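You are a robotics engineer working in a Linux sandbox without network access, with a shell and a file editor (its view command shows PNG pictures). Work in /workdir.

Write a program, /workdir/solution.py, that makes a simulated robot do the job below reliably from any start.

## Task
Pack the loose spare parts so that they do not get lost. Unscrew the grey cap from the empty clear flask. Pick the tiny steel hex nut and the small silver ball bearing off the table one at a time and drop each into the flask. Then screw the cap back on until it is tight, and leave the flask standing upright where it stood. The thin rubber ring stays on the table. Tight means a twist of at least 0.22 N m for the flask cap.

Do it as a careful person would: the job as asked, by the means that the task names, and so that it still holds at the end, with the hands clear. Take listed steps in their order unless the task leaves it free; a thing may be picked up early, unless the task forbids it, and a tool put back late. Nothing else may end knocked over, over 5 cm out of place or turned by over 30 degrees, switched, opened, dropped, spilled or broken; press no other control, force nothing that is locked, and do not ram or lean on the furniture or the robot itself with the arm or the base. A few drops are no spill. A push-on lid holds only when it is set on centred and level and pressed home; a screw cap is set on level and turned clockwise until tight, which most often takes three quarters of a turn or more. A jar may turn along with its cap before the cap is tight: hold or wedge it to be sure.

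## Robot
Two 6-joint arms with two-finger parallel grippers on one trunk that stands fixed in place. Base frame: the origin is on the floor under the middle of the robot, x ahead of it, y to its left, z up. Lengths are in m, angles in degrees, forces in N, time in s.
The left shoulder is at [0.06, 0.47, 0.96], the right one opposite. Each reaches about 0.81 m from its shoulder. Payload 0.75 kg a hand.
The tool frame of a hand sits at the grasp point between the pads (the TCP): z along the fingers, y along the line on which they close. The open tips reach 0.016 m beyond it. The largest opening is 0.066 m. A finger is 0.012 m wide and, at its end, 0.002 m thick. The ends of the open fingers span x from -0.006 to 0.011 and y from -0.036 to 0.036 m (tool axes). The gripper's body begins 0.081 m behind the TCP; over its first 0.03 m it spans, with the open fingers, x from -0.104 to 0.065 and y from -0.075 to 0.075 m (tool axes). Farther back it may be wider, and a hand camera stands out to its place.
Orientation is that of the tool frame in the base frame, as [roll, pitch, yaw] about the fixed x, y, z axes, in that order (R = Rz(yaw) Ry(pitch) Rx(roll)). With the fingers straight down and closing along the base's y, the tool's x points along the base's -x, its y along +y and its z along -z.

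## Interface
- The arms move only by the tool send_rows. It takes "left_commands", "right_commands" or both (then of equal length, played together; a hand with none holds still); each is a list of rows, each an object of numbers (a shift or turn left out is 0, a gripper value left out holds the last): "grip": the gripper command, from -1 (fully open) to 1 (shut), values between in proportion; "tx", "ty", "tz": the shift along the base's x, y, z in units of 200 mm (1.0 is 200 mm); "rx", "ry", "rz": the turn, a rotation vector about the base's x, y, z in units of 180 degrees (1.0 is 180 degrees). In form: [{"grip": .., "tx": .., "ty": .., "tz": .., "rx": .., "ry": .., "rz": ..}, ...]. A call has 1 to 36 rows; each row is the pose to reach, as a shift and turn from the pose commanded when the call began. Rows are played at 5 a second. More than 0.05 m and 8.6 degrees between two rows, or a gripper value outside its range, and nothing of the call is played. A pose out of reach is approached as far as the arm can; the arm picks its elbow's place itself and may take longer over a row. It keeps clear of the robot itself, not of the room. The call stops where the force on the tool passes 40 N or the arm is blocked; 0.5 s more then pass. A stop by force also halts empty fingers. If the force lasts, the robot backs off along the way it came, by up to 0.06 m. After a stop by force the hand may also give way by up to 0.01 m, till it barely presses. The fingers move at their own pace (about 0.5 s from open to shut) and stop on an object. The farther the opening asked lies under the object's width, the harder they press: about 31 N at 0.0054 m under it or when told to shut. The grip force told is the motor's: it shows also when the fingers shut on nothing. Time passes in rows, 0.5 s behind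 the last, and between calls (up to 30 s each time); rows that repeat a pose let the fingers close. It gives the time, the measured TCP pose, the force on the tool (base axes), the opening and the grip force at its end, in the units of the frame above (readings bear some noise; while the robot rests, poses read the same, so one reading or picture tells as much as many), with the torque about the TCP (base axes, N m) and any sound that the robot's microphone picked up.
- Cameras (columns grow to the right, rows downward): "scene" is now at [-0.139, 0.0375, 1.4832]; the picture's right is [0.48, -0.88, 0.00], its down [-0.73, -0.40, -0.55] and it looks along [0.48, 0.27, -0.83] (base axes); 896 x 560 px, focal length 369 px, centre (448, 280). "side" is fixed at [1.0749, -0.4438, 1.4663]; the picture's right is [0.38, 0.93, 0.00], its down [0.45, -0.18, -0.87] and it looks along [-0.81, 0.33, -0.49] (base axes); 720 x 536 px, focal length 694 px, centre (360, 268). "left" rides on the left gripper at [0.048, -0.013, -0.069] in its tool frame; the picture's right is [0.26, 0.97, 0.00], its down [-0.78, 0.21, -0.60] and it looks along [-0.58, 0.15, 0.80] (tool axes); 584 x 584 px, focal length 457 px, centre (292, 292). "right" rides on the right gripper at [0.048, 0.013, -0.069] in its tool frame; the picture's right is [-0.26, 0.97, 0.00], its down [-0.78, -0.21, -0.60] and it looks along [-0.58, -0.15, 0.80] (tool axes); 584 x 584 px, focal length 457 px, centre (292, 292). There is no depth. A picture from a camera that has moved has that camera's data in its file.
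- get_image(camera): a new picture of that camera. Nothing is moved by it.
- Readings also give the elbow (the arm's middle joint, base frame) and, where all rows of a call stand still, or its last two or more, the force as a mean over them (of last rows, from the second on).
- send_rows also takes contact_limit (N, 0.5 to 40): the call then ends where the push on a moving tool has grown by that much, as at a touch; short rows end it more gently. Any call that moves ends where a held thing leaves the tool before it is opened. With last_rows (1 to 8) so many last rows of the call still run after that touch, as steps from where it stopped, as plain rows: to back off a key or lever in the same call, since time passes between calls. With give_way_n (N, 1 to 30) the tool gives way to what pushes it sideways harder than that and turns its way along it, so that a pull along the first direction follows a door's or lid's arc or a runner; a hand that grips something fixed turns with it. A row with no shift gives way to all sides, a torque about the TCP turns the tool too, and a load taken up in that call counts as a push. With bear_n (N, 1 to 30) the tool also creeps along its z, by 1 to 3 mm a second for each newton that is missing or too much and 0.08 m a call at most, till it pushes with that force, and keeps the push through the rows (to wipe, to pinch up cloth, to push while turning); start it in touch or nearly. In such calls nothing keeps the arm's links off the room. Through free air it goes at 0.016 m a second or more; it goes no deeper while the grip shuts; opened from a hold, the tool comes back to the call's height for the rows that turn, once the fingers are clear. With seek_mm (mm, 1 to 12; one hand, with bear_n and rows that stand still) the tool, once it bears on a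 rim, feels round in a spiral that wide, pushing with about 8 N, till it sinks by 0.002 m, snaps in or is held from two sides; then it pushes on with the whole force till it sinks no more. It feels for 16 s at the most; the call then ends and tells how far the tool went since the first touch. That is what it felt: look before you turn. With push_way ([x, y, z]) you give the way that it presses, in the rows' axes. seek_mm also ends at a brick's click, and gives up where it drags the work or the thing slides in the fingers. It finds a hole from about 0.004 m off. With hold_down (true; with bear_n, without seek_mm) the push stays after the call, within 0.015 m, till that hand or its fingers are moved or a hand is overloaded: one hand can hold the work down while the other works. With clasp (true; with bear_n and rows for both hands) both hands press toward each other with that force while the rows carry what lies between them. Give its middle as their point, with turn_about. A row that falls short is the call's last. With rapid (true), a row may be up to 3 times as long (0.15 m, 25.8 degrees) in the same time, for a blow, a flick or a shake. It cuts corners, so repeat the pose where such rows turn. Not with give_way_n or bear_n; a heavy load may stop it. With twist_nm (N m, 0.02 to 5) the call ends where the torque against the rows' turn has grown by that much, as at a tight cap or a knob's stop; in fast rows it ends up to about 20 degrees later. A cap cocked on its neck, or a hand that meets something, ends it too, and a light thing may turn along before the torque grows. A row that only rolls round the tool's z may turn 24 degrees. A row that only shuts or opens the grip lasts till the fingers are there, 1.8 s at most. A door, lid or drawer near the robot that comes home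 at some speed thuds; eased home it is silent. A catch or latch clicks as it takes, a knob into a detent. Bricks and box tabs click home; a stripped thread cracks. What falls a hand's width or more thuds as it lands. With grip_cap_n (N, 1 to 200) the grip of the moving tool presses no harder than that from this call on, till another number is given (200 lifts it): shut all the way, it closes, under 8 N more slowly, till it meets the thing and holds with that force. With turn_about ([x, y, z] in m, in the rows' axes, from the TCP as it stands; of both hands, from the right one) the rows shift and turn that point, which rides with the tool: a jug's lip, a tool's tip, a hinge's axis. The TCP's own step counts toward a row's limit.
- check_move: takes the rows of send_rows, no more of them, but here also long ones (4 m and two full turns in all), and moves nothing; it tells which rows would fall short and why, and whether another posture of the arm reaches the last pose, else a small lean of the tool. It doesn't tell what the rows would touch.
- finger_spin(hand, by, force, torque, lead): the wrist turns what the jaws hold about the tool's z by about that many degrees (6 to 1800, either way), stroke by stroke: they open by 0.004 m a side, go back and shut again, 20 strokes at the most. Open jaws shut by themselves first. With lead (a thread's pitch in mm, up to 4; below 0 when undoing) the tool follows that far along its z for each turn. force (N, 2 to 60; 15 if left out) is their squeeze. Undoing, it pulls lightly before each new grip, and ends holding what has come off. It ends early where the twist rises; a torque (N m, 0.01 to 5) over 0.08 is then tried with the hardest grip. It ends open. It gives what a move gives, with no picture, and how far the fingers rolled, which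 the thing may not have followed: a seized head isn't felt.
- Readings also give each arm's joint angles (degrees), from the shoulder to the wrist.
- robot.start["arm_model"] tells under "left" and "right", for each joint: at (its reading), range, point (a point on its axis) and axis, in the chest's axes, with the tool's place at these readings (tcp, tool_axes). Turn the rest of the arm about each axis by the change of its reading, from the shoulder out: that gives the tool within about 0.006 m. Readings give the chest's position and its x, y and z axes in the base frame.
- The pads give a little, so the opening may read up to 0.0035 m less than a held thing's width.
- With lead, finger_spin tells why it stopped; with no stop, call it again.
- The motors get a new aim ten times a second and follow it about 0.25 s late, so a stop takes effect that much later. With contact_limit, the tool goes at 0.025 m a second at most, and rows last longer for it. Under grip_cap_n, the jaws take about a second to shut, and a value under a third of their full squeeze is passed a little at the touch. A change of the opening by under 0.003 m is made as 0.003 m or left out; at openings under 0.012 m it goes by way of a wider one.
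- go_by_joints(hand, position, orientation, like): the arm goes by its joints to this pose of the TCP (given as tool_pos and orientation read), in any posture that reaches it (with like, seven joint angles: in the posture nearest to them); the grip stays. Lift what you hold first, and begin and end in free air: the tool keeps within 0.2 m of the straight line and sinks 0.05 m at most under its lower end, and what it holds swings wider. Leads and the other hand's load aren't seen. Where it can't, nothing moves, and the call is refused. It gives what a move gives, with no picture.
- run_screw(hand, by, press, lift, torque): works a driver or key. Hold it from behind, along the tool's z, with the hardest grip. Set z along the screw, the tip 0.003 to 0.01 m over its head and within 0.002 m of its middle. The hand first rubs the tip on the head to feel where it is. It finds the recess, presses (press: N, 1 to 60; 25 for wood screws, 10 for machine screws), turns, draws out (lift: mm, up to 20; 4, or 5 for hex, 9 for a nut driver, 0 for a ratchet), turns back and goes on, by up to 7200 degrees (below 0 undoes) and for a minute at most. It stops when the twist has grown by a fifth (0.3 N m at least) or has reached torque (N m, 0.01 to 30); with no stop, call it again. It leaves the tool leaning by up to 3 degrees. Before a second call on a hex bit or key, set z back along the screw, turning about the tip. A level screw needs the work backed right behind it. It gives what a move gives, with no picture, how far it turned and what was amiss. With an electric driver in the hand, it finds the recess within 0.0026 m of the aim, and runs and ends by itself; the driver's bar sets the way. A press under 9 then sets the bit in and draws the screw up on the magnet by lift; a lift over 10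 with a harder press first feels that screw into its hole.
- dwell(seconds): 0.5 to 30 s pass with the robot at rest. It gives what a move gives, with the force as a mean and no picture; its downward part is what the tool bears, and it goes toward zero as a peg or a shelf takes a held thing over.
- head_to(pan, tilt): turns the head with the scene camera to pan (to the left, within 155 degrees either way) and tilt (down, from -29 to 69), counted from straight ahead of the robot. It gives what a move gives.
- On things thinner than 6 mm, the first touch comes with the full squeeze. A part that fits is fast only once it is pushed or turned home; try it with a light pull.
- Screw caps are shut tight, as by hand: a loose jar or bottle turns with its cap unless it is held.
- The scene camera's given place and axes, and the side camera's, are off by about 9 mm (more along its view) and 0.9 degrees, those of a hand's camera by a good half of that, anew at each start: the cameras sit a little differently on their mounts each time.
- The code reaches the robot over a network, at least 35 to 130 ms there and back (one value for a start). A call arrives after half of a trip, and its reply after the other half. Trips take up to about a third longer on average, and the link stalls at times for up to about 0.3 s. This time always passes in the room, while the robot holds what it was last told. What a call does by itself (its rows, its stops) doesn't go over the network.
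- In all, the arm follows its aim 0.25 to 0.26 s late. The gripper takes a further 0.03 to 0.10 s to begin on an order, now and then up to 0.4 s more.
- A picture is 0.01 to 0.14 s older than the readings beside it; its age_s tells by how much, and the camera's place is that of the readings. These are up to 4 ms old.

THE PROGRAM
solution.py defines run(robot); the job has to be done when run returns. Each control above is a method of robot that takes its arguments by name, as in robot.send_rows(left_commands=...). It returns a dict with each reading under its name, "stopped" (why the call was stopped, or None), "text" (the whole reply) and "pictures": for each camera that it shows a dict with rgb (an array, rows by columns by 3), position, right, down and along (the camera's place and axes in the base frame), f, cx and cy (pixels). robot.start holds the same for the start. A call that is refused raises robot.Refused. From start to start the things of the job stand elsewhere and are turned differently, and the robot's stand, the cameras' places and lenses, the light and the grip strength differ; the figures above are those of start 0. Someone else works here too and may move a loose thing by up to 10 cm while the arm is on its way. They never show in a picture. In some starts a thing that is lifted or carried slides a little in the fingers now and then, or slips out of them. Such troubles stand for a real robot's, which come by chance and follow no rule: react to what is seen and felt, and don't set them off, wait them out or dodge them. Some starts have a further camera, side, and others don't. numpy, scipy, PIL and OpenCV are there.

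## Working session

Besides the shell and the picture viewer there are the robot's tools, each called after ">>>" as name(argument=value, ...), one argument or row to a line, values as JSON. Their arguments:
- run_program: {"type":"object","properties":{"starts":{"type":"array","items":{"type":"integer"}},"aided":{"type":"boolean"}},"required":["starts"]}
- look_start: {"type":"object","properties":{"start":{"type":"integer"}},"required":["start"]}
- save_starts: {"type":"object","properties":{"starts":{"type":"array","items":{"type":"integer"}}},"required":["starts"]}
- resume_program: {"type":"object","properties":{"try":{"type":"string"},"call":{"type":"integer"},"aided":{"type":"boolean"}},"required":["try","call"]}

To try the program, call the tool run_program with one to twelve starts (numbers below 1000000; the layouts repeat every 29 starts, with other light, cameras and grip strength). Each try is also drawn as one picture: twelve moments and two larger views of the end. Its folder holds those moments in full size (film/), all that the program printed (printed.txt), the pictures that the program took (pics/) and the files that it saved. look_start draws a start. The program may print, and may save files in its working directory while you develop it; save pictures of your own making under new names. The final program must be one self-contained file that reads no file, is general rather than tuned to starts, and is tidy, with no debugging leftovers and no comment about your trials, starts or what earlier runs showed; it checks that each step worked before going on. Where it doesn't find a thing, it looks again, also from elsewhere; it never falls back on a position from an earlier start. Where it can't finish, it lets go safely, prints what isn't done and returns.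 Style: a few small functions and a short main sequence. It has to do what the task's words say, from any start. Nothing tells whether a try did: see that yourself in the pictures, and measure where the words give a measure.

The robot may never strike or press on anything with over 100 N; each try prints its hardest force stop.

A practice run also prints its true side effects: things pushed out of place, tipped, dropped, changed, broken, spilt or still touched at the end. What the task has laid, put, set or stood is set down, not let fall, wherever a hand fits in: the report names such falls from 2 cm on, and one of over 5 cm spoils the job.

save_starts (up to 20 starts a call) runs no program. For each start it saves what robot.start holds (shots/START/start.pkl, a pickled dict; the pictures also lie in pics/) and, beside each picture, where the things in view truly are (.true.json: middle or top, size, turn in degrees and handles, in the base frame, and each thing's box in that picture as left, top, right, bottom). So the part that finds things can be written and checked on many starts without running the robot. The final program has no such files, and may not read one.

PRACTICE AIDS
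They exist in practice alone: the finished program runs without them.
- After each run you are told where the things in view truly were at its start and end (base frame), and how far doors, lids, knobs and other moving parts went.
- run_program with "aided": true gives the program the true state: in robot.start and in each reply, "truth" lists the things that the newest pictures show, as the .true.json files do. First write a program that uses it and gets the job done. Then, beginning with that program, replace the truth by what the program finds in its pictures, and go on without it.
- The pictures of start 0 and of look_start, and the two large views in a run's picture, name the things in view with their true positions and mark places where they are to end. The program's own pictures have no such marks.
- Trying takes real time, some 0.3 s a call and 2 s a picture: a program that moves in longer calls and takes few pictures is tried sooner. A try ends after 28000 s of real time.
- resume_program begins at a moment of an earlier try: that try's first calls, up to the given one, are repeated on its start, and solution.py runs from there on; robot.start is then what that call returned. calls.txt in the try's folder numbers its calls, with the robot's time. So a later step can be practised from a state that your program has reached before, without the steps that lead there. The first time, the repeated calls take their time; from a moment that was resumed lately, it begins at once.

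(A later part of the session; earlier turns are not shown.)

View /workdir/v/a.png

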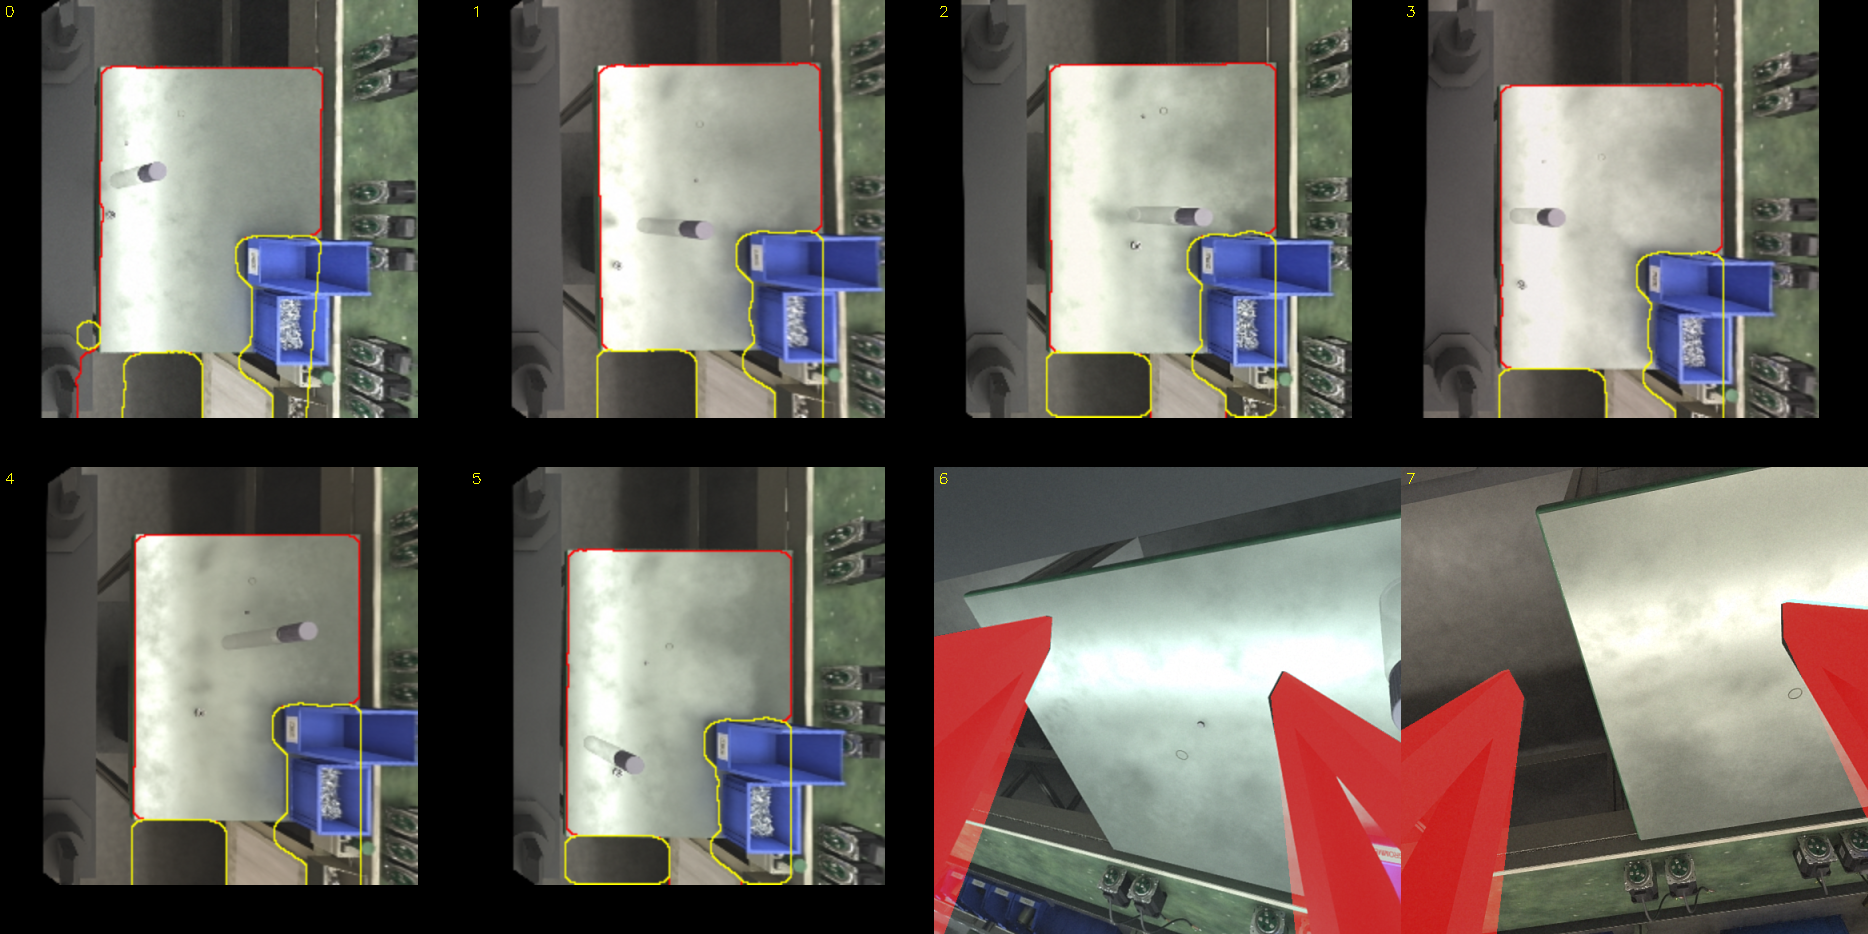

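```bash
cd /workdir && ls -la . dev runs && cat dev/p1_motion.py
```

```text
.:
total 44
drwxr-xr-x  8 agent agent 4096 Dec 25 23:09 .
drwxr-xr-x 22 root  root  4096 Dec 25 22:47 ..
-rw-r--r--  1 agent agent 1140 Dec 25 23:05 an1.py
drwxr-xr-x  3 agent agent 4096 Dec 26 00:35 dev
-rw-r--r--  1 agent agent  799 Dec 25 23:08 m.py
drwxr-xr-x  2 agent agent 4096 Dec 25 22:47 pics
drwxr-xr-x 16 agent agent 4096 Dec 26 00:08 runs
drwxr-xr-x 42 agent agent 4096 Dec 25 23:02 shots
-rw-r--r--  1 agent agent  688 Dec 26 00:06 solution.py
drwxr-xr-x  3 agent agent 4096 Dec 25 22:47 start0
drwxr-xr-x  2 agent agent 4096 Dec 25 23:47 v

dev:
total 172
drwxr-xr-x 3 agent agent 4096 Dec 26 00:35 .
drwxr-xr-x 8 agent agent 4096 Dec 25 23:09 ..
drwxr-xr-x 2 agent agent 4096 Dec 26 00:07 __pycache__
-rw-r--r-- 1 agent agent 3380 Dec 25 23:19 ba.py
-rw-r--r-- 1 agent agent  911 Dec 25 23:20 ba2.py
-rw-r--r-- 1 agent agent 2430 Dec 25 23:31 ba3.py
-rw-r--r-- 1 agent agent 1486 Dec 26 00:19 ba4.py
-rw-r--r-- 1 agent agent 4756 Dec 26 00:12 cal.py
-rw-r--r-- 1 agent agent 4475 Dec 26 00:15 cal2.py
-rw-r--r-- 1 agent agent 1049 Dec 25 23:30 chk.py
-rw-r--r-- 1 agent agent  895 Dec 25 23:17 crops.py
-rw-r--r-- 1 agent agent 4503 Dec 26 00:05 design.py
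-rw-r--r-- 1 agent agent 1396 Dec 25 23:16 fr.py
-rw-r--r-- 1 agent agent 1323 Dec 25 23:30 fr2.py
-rw-r--r-- 1 agent agent 2061 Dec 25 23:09 kin.py
-rw-r--r-- 1 agent agent  801 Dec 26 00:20 metric.py
-rw-r--r-- 1 agent agent  867 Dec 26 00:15 mkobs.py
-rw-r--r-- 1 agent agent 8783 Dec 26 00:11 motion.py
-rw-r--r-- 1 agent agent  665 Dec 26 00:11 off.py
-rw-r--r-- 1 agent agent  938 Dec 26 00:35 off2.py
-rw-r--r-- 1 agent agent 7809 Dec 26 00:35 p1_motion.py
-rw-r--r-- 1 agent agent 6905 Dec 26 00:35 p2_vision.py
-rw-r--r-- 1 agent agent 1126 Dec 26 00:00 t1.py
-rw-r--r-- 1 agent agent  336 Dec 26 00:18 t10.py
-rw-r--r-- 1 agent agent 1071 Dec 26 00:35 t11.py
-rw-r--r-- 1 agent agent 1583 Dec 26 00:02 t2.py
-rw-r--r-- 1 agent agent 1486 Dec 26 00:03 t3.py
-rw-r--r-- 1 agent agent  836 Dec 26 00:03 t4.py
-rw-r--r-- 1 agent agent 1626 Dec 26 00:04 t5.py
-rw-r--r-- 1 agent agent  463 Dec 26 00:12 t6.py
-rw-r--r-- 1 agent agent  457 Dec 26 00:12 t7.py
-rw-r--r-- 1 agent agent 1808 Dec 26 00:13 t8.py
-rw-r--r-- 1 agent agent 1194 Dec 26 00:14 t9.py
-rw-r--r-- 1 agent agent 2568 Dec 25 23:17 tracks.py
-rw-r--r-- 1 agent agent  990 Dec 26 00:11 util.py
-rw-r--r-- 1 agent agent 3468 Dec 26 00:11 vision.py

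runs:
total 64
drwxr-xr-x 16 agent agent 4096 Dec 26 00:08 .
drwxr-xr-x  8 agent agent 4096 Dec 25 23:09 ..
drwxr-xr-x  4 agent agent 4096 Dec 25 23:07 003_start0
drwxr-xr-x  4 agent agent 4096 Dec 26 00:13 004_start0
drwxr-xr-x  4 agent agent 4096 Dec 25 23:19 004_start6
drwxr-xr-x  4 agent agent 4096 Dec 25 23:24 005_start0
drwxr-xr-x  4 agent agent 4096 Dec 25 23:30 006_start0
drwxr-xr-x  4 agent agent 4096 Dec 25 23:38 007_start0
drwxr-xr-x  4 agent agent 4096 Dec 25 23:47 008_start0
drwxr-xr-x  4 agent agent 4096 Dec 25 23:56 009_start0
drwxr-xr-x  4 agent agent 4096 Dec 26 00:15 010_start13
drwxr-xr-x  4 agent agent 4096 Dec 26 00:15 010_start19
drwxr-xr-x  4 agent agent 4096 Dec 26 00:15 010_start22
drwxr-xr-x  4 agent agent 4096 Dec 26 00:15 010_start4
drwxr-xr-x  4 agent agent 4096 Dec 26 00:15 010_start5
drwxr-xr-x  4 agent agent 4096 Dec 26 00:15 010_start9
"""Packs a hex nut and a ball bearing into a screw-capped flask.

One arm holds the flask from the side while the other works the cap from above. The joints are
soft and read a few degrees off, so the arms first calibrate themselves from their own pictures,
and each grasp is steered by the camera of the hand that makes it. Lengths in m, angles in rad.
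"""
import itertools
from collections import namedtuple

import cv2
import numpy as np
from scipy.spatial.transform import Rotation

UP = np.array([0.0, 0.0, 1.0])
SIDES = ("left", "right")
JOINTS = [0, 1, 3, 4, 5, 6]   # the third entry of a joint reading is a dummy
FULL_OPEN = 0.066
PARK = np.radians([0, -25, 100, 0, 105, 0])

# The hand in its tool frame: spheres (x, y, z, radius) that cover it, the corners of a finger
# (y counted from its inner face), and the leading corners of both open fingers.
HAND = np.array([[0.004, 0.034, 0.007, 0.009], [0.003, 0.04, -0.015, 0.014], [0, 0.046, -0.045, 0.024],
                 [0, 0.055, -0.085, 0.033], [0, 0, -0.1, 0.05], [0.045, 0, -0.09, 0.03], [-0.055, 0, -0.11, 0.035],
                 [-0.095, 0, -0.11, 0.04], [0, 0, -0.15, 0.05]])
HAND = np.r_[HAND, HAND[:4] * [1, -1, 1, 1]]
FINGER = np.array([[0.0087, 0, 0.016], [0.0087, 0.002, 0.016], [0, 0, 0.016],
                   [0.022, 0, -0.05], [0.022, 0.03, -0.05], [-0.022, 0, -0.05], [-0.022, 0.03, -0.05]])
TIPS = np.array([[0.0086, -0.033, 0.016], [0.0086, 0.033, 0.016]])


class Trouble(Exception):
    """A step did not work."""


def unit(v):
    return np.asarray(v, float) / np.linalg.norm(v)


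def apart(a, b):
    """Distance as seen from above."""
    return np.linalg.norm(np.asarray(a)[..., :2] - np.asarray(b)[..., :2], axis=-1)


def turn(vector):
    """Rotation matrix of a rotation vector."""
    return cv2.Rodrigues(np.asarray(vector, float))[0]


def turn_vector(matrix):
    return Rotation.from_matrix(matrix).as_rotvec()


# ---------------------------------------------------------------- arms

class Arm:
    """Kinematics and motion of one arm. Its poses are true ones: readings plus calibrated offsets."""

    def __init__(self, rig, side, errors):
        model, chest = rig.robot.start["arm_model"][side], np.array(rig.robot.start["chest position"])
        self.rig, self.side = rig, side
        self.errors = errors      # joint offsets (6), camera shift (3) and turn (3)
        self.lead = np.zeros(6)   # how far the command stands ahead of each joint
        self.at = np.radians(model["at"])[JOINTS]
        self.axes = np.array([unit(model["axis"][j]) for j in JOINTS])
        self.points = np.array(model["point"])[JOINTS] + chest
        self.limits = np.radians(model["range"])[JOINTS].T
        self.tcp = np.array(model["tcp"]) + chest
        self.frame = Rotation.from_matrix(np.transpose(model["tool_axes"])).as_matrix()
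        self.shoulder = self.points[1]
        self.sense = np.sign(self.axes[5] @ self.frame[:, 2])   # the last joint's way that turns a cap shut
        self.read(rig.robot.start)

    def chain(self, q):
        """Tool pose for these joint angles, with the joints' axes and points."""
        rot, shift, axes, points = np.eye(3), np.zeros(3), [], []
        for axis, point, angle in zip(self.axes, self.points, q - self.at):
            axes.append(rot @ axis)
            points.append(rot @ point + shift)
            step = turn(axis * angle)
            shift, rot = shift + rot @ (point - step @ point), rot @ step
        return rot @ self.tcp + shift, rot @ self.frame, np.array(axes), np.array(points)

    def invert(self, p, rot, q):
        """Joint angles near q whose chain gives this pose, or None."""
        for _ in range(30):
            p0, rot0, axes, points = self.chain(q)
            miss = np.r_[p - p0, turn_vector(rot @ rot0.T)]
            if np.abs(miss).max() < 2e-5:
                return q
            jac = np.hstack([np.cross(axes, p0 - points), axes]).T
            step = np.linalg.solve(jac.T @ jac + 1e-5 * np.eye(6), jac.T @ miss)
            q = np.clip(q + step * min(1, 0.3 / np.abs(step).max()), self.limits[0] - 0.1, self.limits[1] + 0.1)
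        return None

    def read(self, reply):
        rough = np.radians(reply[self.side + "_joint angles"])[JOINTS]
        rot = Rotation.from_euler("xyz", reply[self.side + "_orientation"], degrees=True).as_matrix()
        fine = self.invert(np.array(reply[self.side + "_tool_pos"]), rot, rough)
        self.q = fine if fine is not None and np.abs(fine - rough).max() < 0.004 else rough
        self.width = reply[self.side + "_grip_width"]
        self.force = np.array(reply[self.side + "_wrist_force"])
        self.twist = float(np.dot(reply[self.side + "_wrist_torque"], rot[:, 2]))

    def pose(self, q=None):
        return self.chain((self.q if q is None else q) + self.errors[:6])[:2]

    def spheres(self, q):
        """Middles and radii of spheres that cover hand and forearm."""
        p, rot, _, points = self.chain(q + self.errors[:6])
        return np.r_[p + HAND[:, :3] @ rot.T, np.linspace(points[4], points[2], 6)], np.r_[HAND[:, 3], [0.045] * 6]

    def solve(self, p, rot, seed):
        """Joint readings at which the tool truly has this pose, or None if it is out of easy reach."""
        true = self.invert(p, rot, seed + self.errors[:6])
        if true is None:
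            return None
        q = true - self.errors[:6]
        return q if np.all((q > self.limits[0] + 0.05) & (q < self.limits[1] - 0.05)) and q[2] > 0.5 else None

    def posture(self, target, point, lean, spin=0.0):
        """Joint readings that bring a point of the tool to the target, or None.

        The fingers point down, lean away from the shoulder and are spun about their own axis."""
        p = target
        for _ in range(3):
            heading = np.arctan2(*(p - self.shoulder)[1::-1])
            rot = turn(UP * heading) @ turn([0, np.pi - lean, 0])
            p = target - rot @ turn(UP * spin) @ point
        q = self.solve(p, rot, np.array([heading * self.axes[0, 2], 0.2, 1.3, 0, 1.3 - lean, 0]))
        return None if q is None else q + [0, 0, 0, 0, 0, self.sense * spin]

    def levers(self, q):
        """Lever of the arm's weight about each joint."""
        p, _, axes, points = self.chain(q)
        return -np.cross(axes, (p + points[4]) / 2 - points)[:, 2]

    def friction(self, q):
        """How far the command leads each joint while it slides."""
        return np.radians([0.15, 0.25 + 1.7 * abs(self.levers(q)[1]), 0.35, 0.13, 0.22, 0.13])

    def aim(self, q):
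        """The command that carries the arm's weight at q."""
        return q - np.radians([0, 2.8, 1.5, 0, 0, 0]) * self.levers(q)

    def follow(self, path, opening=None, rest=1, **options):
        """Plays up to 32 joint readings as rows, leading each joint by its friction."""
        lead, last, aims, rows = self.lead, self.q, [], []
        p0, rot0 = self.chain(self.aim(self.q) + lead)[:2]
        for q in path:
            way = np.sign(q - last) * (np.abs(q - last) > 5e-4)
            lead = np.where(way == 0, lead, way * np.maximum(self.friction(q), way * lead))
            aims.append(self.aim(q) + lead)
            last = q
        for aim in aims + aims[-1:] * rest:
            p, rot = self.chain(aim)[:2]
            row = np.r_[(p - p0) / 0.2, turn_vector(rot @ rot0.T) / np.pi]
            rows.append(dict(zip(("tx", "ty", "tz", "rx", "ry", "rz"), row.tolist())))
        if opening is not None:
            rows[0]["grip"] = 1 - 2 * opening / FULL_OPEN
        reply = self.rig.call("send_rows", **{self.side + "_commands": rows}, **options)
        stuck = self.friction(self.q) * 1.15 + np.radians(0.12)
        self.lead = np.zeros(6) if reply["stopped"] else np.clip(aims[-1] - self.aim(self.q), -stuck, stuck)
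        return reply
```

```bash
cd /workdir && cat dev/p2_vision.py && cat dev/motion.py
```

```text
# ---------------------------------------------------------------- pictures

class Grid:
    """A square of points on a level plane."""

    def __init__(self, middle, reach, step):
        self.middle, self.step, self.count = np.asarray(middle, float), step, 2 * int(reach / step) + 1
        self.corner = self.middle - np.array([1, 1, 0]) * step * (self.count // 2)

    def points(self):
        rows, columns = np.indices((self.count, self.count))
        return self.corner + self.step * np.dstack([columns, rows, 0 * rows])

    def sample(self, image, points):
        cells = np.clip(np.rint((points - self.corner) / self.step), 0, self.count - 1).astype(int)
        return image[cells[..., 1], cells[..., 0]]


class View:
    """A picture and the pose of its camera, which follows the calibration."""

    def __init__(self, picture, errors, arm=None):
        self.rgb, self.f, self.errors, self.arm = picture["rgb"], picture["f"], errors, arm
        self.grey = cv2.cvtColor(self.rgb, cv2.COLOR_RGB2GRAY)
        self.centre = np.array([picture["cx"], picture["cy"]]) - 0.5
        self.place = np.array(picture["position"])
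        self.axes = Rotation.from_matrix(np.transpose([picture[k] for k in ("right", "down", "along")])).as_matrix()
        if arm:
            self.q, self.width = arm.q, arm.width
            p, rot = arm.chain(arm.q)[:2]
            self.place, self.axes = rot.T @ (self.place - p), rot.T @ self.axes

    def mount(self):
        """The camera's pose on what carries it."""
        return self.place + self.errors[-6:-3], turn(self.errors[-3:]) @ self.axes

    def pose(self):
        place, axes = self.mount()
        p, rot = self.arm.pose(self.q) if self.arm else (np.zeros(3), np.eye(3))
        return p + rot @ place, rot @ axes

    def project(self, points, camera):
        seen = (points - camera[0]) @ camera[1]
        return seen[..., :2] / np.maximum(seen[..., 2:], 1e-3) * self.f + self.centre

    def clear(self, margin):
        """The part of the picture that the hand's own fingers leave free."""
        mask = np.ones(self.grey.shape, np.uint8)
        for side in (1, -1) if self.arm else ():
            corners = self.project((FINGER + [0, self.width / 2, 0]) * [1, side, 1], self.mount())
            cv2.fillConvexPoly(mask, cv2.convexHull(np.int32(corners)), 0)
        return cv2.erode(mask, np.ones((2 * margin + 1,) * 2))

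    def flatten(self, image, grid, height=0.0):
        """The image as seen from straight above, were all it shows at this height over the grid."""
        p, rot = self.pose()
        lens = np.array([[self.f, 0, self.centre[0]], [0, self.f, self.centre[1]], [0, 0, 1]])
        warp = lens @ rot.T @ np.c_[[grid.step, 0, 0], [0, grid.step, 0], grid.corner + UP * height - p]
        flat = cv2.warpPerspective(np.float32(image), warp, (grid.count,) * 2, flags=cv2.INTER_LINEAR | cv2.WARP_INVERSE_MAP)
        cells = np.arange(grid.count)
        return flat * (warp[2, 0] * cells + warp[2, 1] * cells[:, None] + warp[2, 2] > 0)

    def edges(self, grid, height):
        """Flattened edges as complex numbers (twice their direction, a strength up to 1), and where they count."""
        pixels = grid.step * self.f / np.linalg.norm(grid.middle + UP * height - self.pose()[0])
        smooth = cv2.GaussianBlur(np.float32(self.rgb), (0, 0), 0.6 * max(1, pixels))
        red, green, blue = cv2.split(np.log(smooth + 0.12 * self.grey.mean()))
        total, power = 0, 0
        for channel in (red + green + blue) / 3, 4 * ((red + blue) / 2 - green):
            flat = cv2.GaussianBlur(self.flatten(channel, grid, height), (0, 0), 0.7)
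            jump = (cv2.Sobel(flat, -1, 1, 0) + 1j * cv2.Sobel(flat, -1, 0, 1)) * 0.3 * np.hypot(1, 1.2 / pixels)
            total, power = total + jump ** 2, power + np.abs(jump) ** 2
        seen = cv2.erode(self.flatten(self.clear(6), grid, height), np.ones((7, 7))) > 0.99
        return total / (power + 0.12 ** 2) * seen, seen


def spread(image, kernel):
    return cv2.filter2D(np.float32(image), -1, np.float32(kernel / np.abs(kernel).sum()), borderType=cv2.BORDER_CONSTANT)


def likeness(view, thing, grid):
    """How much of the thing's round edges shows for each grid point it might stand on, and how much of it could."""
    half = int(thing.room / grid.step)
    y, x = np.mgrid[-half:half + 1, -half:half + 1] * grid.step
    radius, angle, score = np.hypot(x, y), np.arctan2(y, x), 0
    for height, radii in thing.rings.items():
        edges, seen = view.edges(grid, height)
        ring = sum(np.exp(-((radius - r) / max(0.0005, 0.7 * grid.step)) ** 2) / r for r in radii)
        along = spread(edges.real, ring * np.cos(2 * angle)) + spread(edges.imag, ring * np.sin(2 * angle))
        score += along * 2 / np.pi / len(thing.rings)
    if thing.lone:
        score -= spread(np.abs(edges), (radius > max(radii) + 0.008) & (radius < thing.room))
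    return score, spread(seen, ring)


def search(views, thing, grid, allowed=True):
    """The grid point where the thing most likely stands, and how like it that looks."""
    total, weights = 0, 0.3
    for view in views:
        score, seen = likeness(view, thing, grid)
        sharp = np.minimum(1, (0.4 / np.linalg.norm(grid.points() - view.pose()[0], axis=2)) ** 2) * (seen > 0.8)
        total, weights = total + sharp * cv2.dilate(score, np.ones((7, 7))), weights + sharp
    total = cv2.GaussianBlur(np.float32(total / weights), (0, 0), 1.5) * allowed
    return grid.points()[np.unravel_index(total.argmax(), total.shape)], total.max()


def largest(mask):
    """The largest connected part of a mask."""
    labels = cv2.connectedComponents(np.uint8(mask))[1]
    return labels == 1 + np.argmax(np.bincount(labels.ravel(), minlength=2)[1:])


def disc(size):
    return cv2.getStructuringElement(cv2.MORPH_ELLIPSE, (size, size))


def table_maps(view, grid):
    """Distance of each grid point from the edge of the bare table top, and from what is stored on it."""
    flat = np.uint8(view.flatten(view.rgb.min(axis=2), grid))
    level = 0.5 * np.percentile(flat, 85)
    bare = largest(cv2.morphologyEx(np.uint8(flat > level), cv2.MORPH_OPEN, disc(13)))
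    bare = cv2.morphologyEx(np.uint8(bare), cv2.MORPH_CLOSE, disc(21))
    whole = cv2.fillConvexPoly(0 * bare, np.int32(cv2.boxPoints(cv2.minAreaRect(cv2.findNonZero(bare)))), 1)
    stored = cv2.morphologyEx(whole * (1 - bare), cv2.MORPH_OPEN, disc(13))
    return [cv2.distanceTransform(mask, cv2.DIST_L2, 5) * grid.step for mask in (bare, 1 - stored)]


Thing = namedtuple("Thing", "name rings room lone")
CAPPED = Thing("flask", {0.177: [0.0218]}, 0.024, False)
COLLAR = Thing("flask", {0.137: [0.0189, 0.022], 0.14: [0.0189, 0.022]}, 0.024, False)
CAP = Thing("cap", {0.036: [0.0218]}, 0.024, False)
BEARING = Thing("bearing", {0.008: [0.008, 0.0116]}, 0.028, True)
NUT = Thing("nut", {0.005: [0.0052]}, 0.02, True)
import itertools
import numpy as np
import cv2
from scipy.spatial.transform import Rotation

UP = np.array([0.0, 0.0, 1.0])
SIDES = ("left", "right")
JOINTS = [0, 1, 3, 4, 5, 6]      # the third entry of a joint reading is a dummy
FULL_OPEN = 0.066


class Trouble(Exception):
    """A step cannot be finished."""


def unit(v):
    return np.asarray(v, float) / np.linalg.norm(v)


def turn(vector):
    """Rotation matrix of a rotation vector."""
    return cv2.Rodrigues(np.asarray(vector, float))[0]


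def turn_vector(matrix):
    return Rotation.from_matrix(matrix).as_rotvec()


def tool_axes(heading, lean=0.0, spin=0.0):
    """Fingers down and leaning toward the heading, then spun about their own axis."""
    return turn(UP * heading) @ turn([0, np.pi - lean, 0]) @ turn(UP * spin)


class Arm:
    """Kinematics and motion of one arm. Poses are true ones: readings plus calibrated errors."""

    def __init__(self, rig, side, errors):
        model, chest = rig.robot.start["arm_model"][side], np.array(rig.robot.start["chest position"])
        self.rig, self.side = rig, side
        self.at = np.radians(model["at"])[JOINTS]
        self.axes = np.array([unit(model["axis"][j]) for j in JOINTS])
        self.points = np.array(model["point"])[JOINTS] + chest
        self.limits = np.radians(model["range"])[JOINTS].T
        self.tcp = np.array(model["tcp"]) + chest
        self.frame = Rotation.from_matrix(np.transpose(model["tool_axes"])).as_matrix()
        self.shoulder = self.points[1]
        self.errors = errors         # joint offsets (6), camera shift (3) and turn (3)
        self.lead = np.zeros(6)      # how far the command stands ahead of each joint

    def chain(self, q):
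        """Tool pose for these joint angles, with the joints' axes and points."""
        rot, shift, axes, points = np.eye(3), np.zeros(3), [], []
        for axis, point, angle in zip(self.axes, self.points, q - self.at):
            axes.append(rot @ axis)
            points.append(rot @ point + shift)
            step = turn(axis * angle)
            shift, rot = shift + rot @ (point - step @ point), rot @ step
        return rot @ self.tcp + shift, rot @ self.frame, np.array(axes), np.array(points)

    def levers(self, q):
        """Lever of the arm's weight about each joint."""
        p, _, axes, points = self.chain(q)
        return -np.cross(axes, (p + points[4]) / 2 - points)[:, 2]

    def pose(self, q=None):
        return self.chain((self.q if q is None else q) + self.errors[:6])[:2]

    def invert(self, p, rot, q):
        """Joint angles near q whose chain gives this pose, or None."""
        for _ in range(40):
            p0, rot0, axes, points = self.chain(q)
            miss = np.r_[p - p0, turn_vector(rot @ rot0.T)]
            if np.abs(miss).max() < 2e-5:
                return q
            jac = np.hstack([np.cross(axes, p0 - points), axes]).T
            step = np.linalg.solve(jac.T @ jac + 1e-5 * np.eye(6), jac.T @ miss)
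            q = np.clip(q + step * min(1, 0.3 / np.abs(step).max()), self.limits[0] - 0.1, self.limits[1] + 0.1)
        return None

    def solve(self, p, rot, seed=None):
        """Joint readings at which the tool truly has this pose, or None if it is out of easy reach."""
        seed = self.q if seed is None else seed
        true = self.invert(np.asarray(p, float), rot, seed + self.errors[:6])
        if true is None:
            return None
        q = true - self.errors[:6]
        easy = np.all(q > self.limits[0] + 0.05) and np.all(q < self.limits[1] - 0.05) and q[2] > 0.5
        return q if easy else None

    def read(self, reply):
        rough = np.radians(reply[self.side + "_joint angles"])[JOINTS]
        rot = Rotation.from_euler("xyz", reply[self.side + "_orientation"], degrees=True).as_matrix()
        fine = self.invert(np.array(reply[self.side + "_tool_pos"]), rot, rough)
        self.q = fine if fine is not None and np.abs(fine - rough).max() < 0.004 else rough
        self.width = reply[self.side + "_grip_width"]
        self.force = np.array(reply[self.side + "_wrist_force"])
        self.twist = float(np.dot(reply[self.side + "_wrist_torque"], rot[:, 2]))

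    def friction(self, q):
        """How far the command leads each joint while it slides."""
        return np.radians([0.15, 0.25 + 1.7 * abs(self.levers(q)[1]), 0.35, 0.13, 0.22, 0.13])

    def aim(self, q):
        """The command that carries the arm's weight at q."""
        return q - np.radians([0, 2.8, 1.5, 0, 0, 0]) * self.levers(q)

    def follow(self, path, grip=None, rest=1, **options):
        """Plays joint readings as rows, leading each joint by its friction."""
        lead, last, aims = self.lead, self.q, []
        p0, rot0 = self.chain(self.aim(self.q) + lead)[:2]
        for q in path:
            way = np.sign(q - last) * (np.abs(q - last) > 5e-4)
            lead = np.where(way == 0, lead, way * np.maximum(self.friction(q), way * lead))
            aims.append(self.aim(q) + lead)
            last = q
        rows = []
        for aim in aims + aims[-1:] * rest:
            p, rot = self.chain(aim)[:2]
            row = np.r_[(p - p0) / 0.2, turn_vector(rot @ rot0.T) / np.pi]
            rows.append(dict(zip(("tx", "ty", "tz", "rx", "ry", "rz"), row.tolist())))
        if grip is not None:
            rows[0]["grip"] = 1 - 2 * min(grip, FULL_OPEN) / FULL_OPEN
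        reply = self.rig.call("send_rows", **{self.side + "_commands": rows}, **options)
        stuck = self.friction(self.q) * 1.15 + np.radians(0.12)
        self.lead = np.zeros(6) if reply["stopped"] else np.clip(aims[-1] - self.aim(self.q), -stuck, stuck)
        return reply

    def swing(self, goal, pace=1.0, **options):
        """Moves straight in joint space."""
        for count in range(1, 200):
            path = np.linspace(self.q, goal, count + 1)
            poses = [self.chain(q)[:2] for q in path]
            if all(np.linalg.norm(a[0] - b[0]) < 0.03 * pace and np.linalg.norm(turn_vector(a[1] @ b[1].T)) < 0.1 * pace
                   for a, b in zip(poses, poses[1:])):
                break
        for first in range(1, count + 1, 34):
            reply = self.follow(path[first:first + 34], **options)
        return reply

    def line(self, p, rot=None, step=0.02, **options):
        """Moves the tool along a straight line, by this step a row."""
        p0, rot0 = self.pose()
        change = turn_vector((rot0 if rot is None else rot) @ rot0.T)
        count = int(min(34, max(1, np.ceil(np.linalg.norm(p - p0) / step), np.ceil(np.linalg.norm(change) / 0.09))))
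        path = [self.q]
        for part in np.arange(1, count + 1) / count:
            path.append(self.solve(p0 + part * (p - p0), turn(part * change) @ rot0, path[-1]))
            if path[-1] is None:
                raise Trouble(f"the {self.side} arm does not reach {np.round(p, 3)}")
        return self.follow(path[1:], **options)

    def settle(self, p, rot, within=0.001, height=0.003, tries=6):
        """Corrects what friction left of a move, with as few joints as will do."""
        least = np.radians([0.06, 0.3, 0.2, 0.15, 0.35, 0.3])
        weight = np.r_[1 / within, 1 / within, 1 / height, 50, 50, 30]
        for _ in range(tries):
            p0, rot0, axes, points = self.chain(self.q + self.errors[:6])
            miss = np.r_[p - p0, turn_vector(rot @ rot0.T)] * weight
            if max(np.hypot(*miss[:2]), abs(miss[2]), np.hypot(*miss[3:5])) < 1:
                return True
            jac = np.hstack([np.cross(axes, p0 - points), axes]).T * weight[:, None]
            options = []
            for used in itertools.product((0, 1), repeat=6):
                step = np.linalg.lstsq(jac * used, miss, rcond=None)[0]
                step = np.sign(step) * np.maximum(np.abs(step), least) * used
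                scatter = np.sum((jac * least * used / 2) ** 2)
                options.append((np.sum((miss - jac @ step) ** 2) + scatter + 10 * (not any(used)), step))
            self.follow([self.q + min(options, key=lambda option: option[0])[1]], rest=0)
        return False

    def grip(self, opening, **options):
        return self.follow([self.q], grip=opening, **options)


class Rig:
    def __init__(self, robot):
        self.robot = robot
        self.errors = np.zeros(30)   # of the left arm (12), the right arm (12) and the scene camera (6)
        self.arms = {side: Arm(self, side, self.errors[12 * i:12 * i + 12]) for i, side in enumerate(SIDES)}
        for arm in self.arms.values():
            arm.read(robot.start)

    def call(self, name, **arguments):
        reply = getattr(self.robot, name)(**arguments)
        if "left_tool_pos" in reply:
            for arm in self.arms.values():
                arm.read(reply)
        return reply
```

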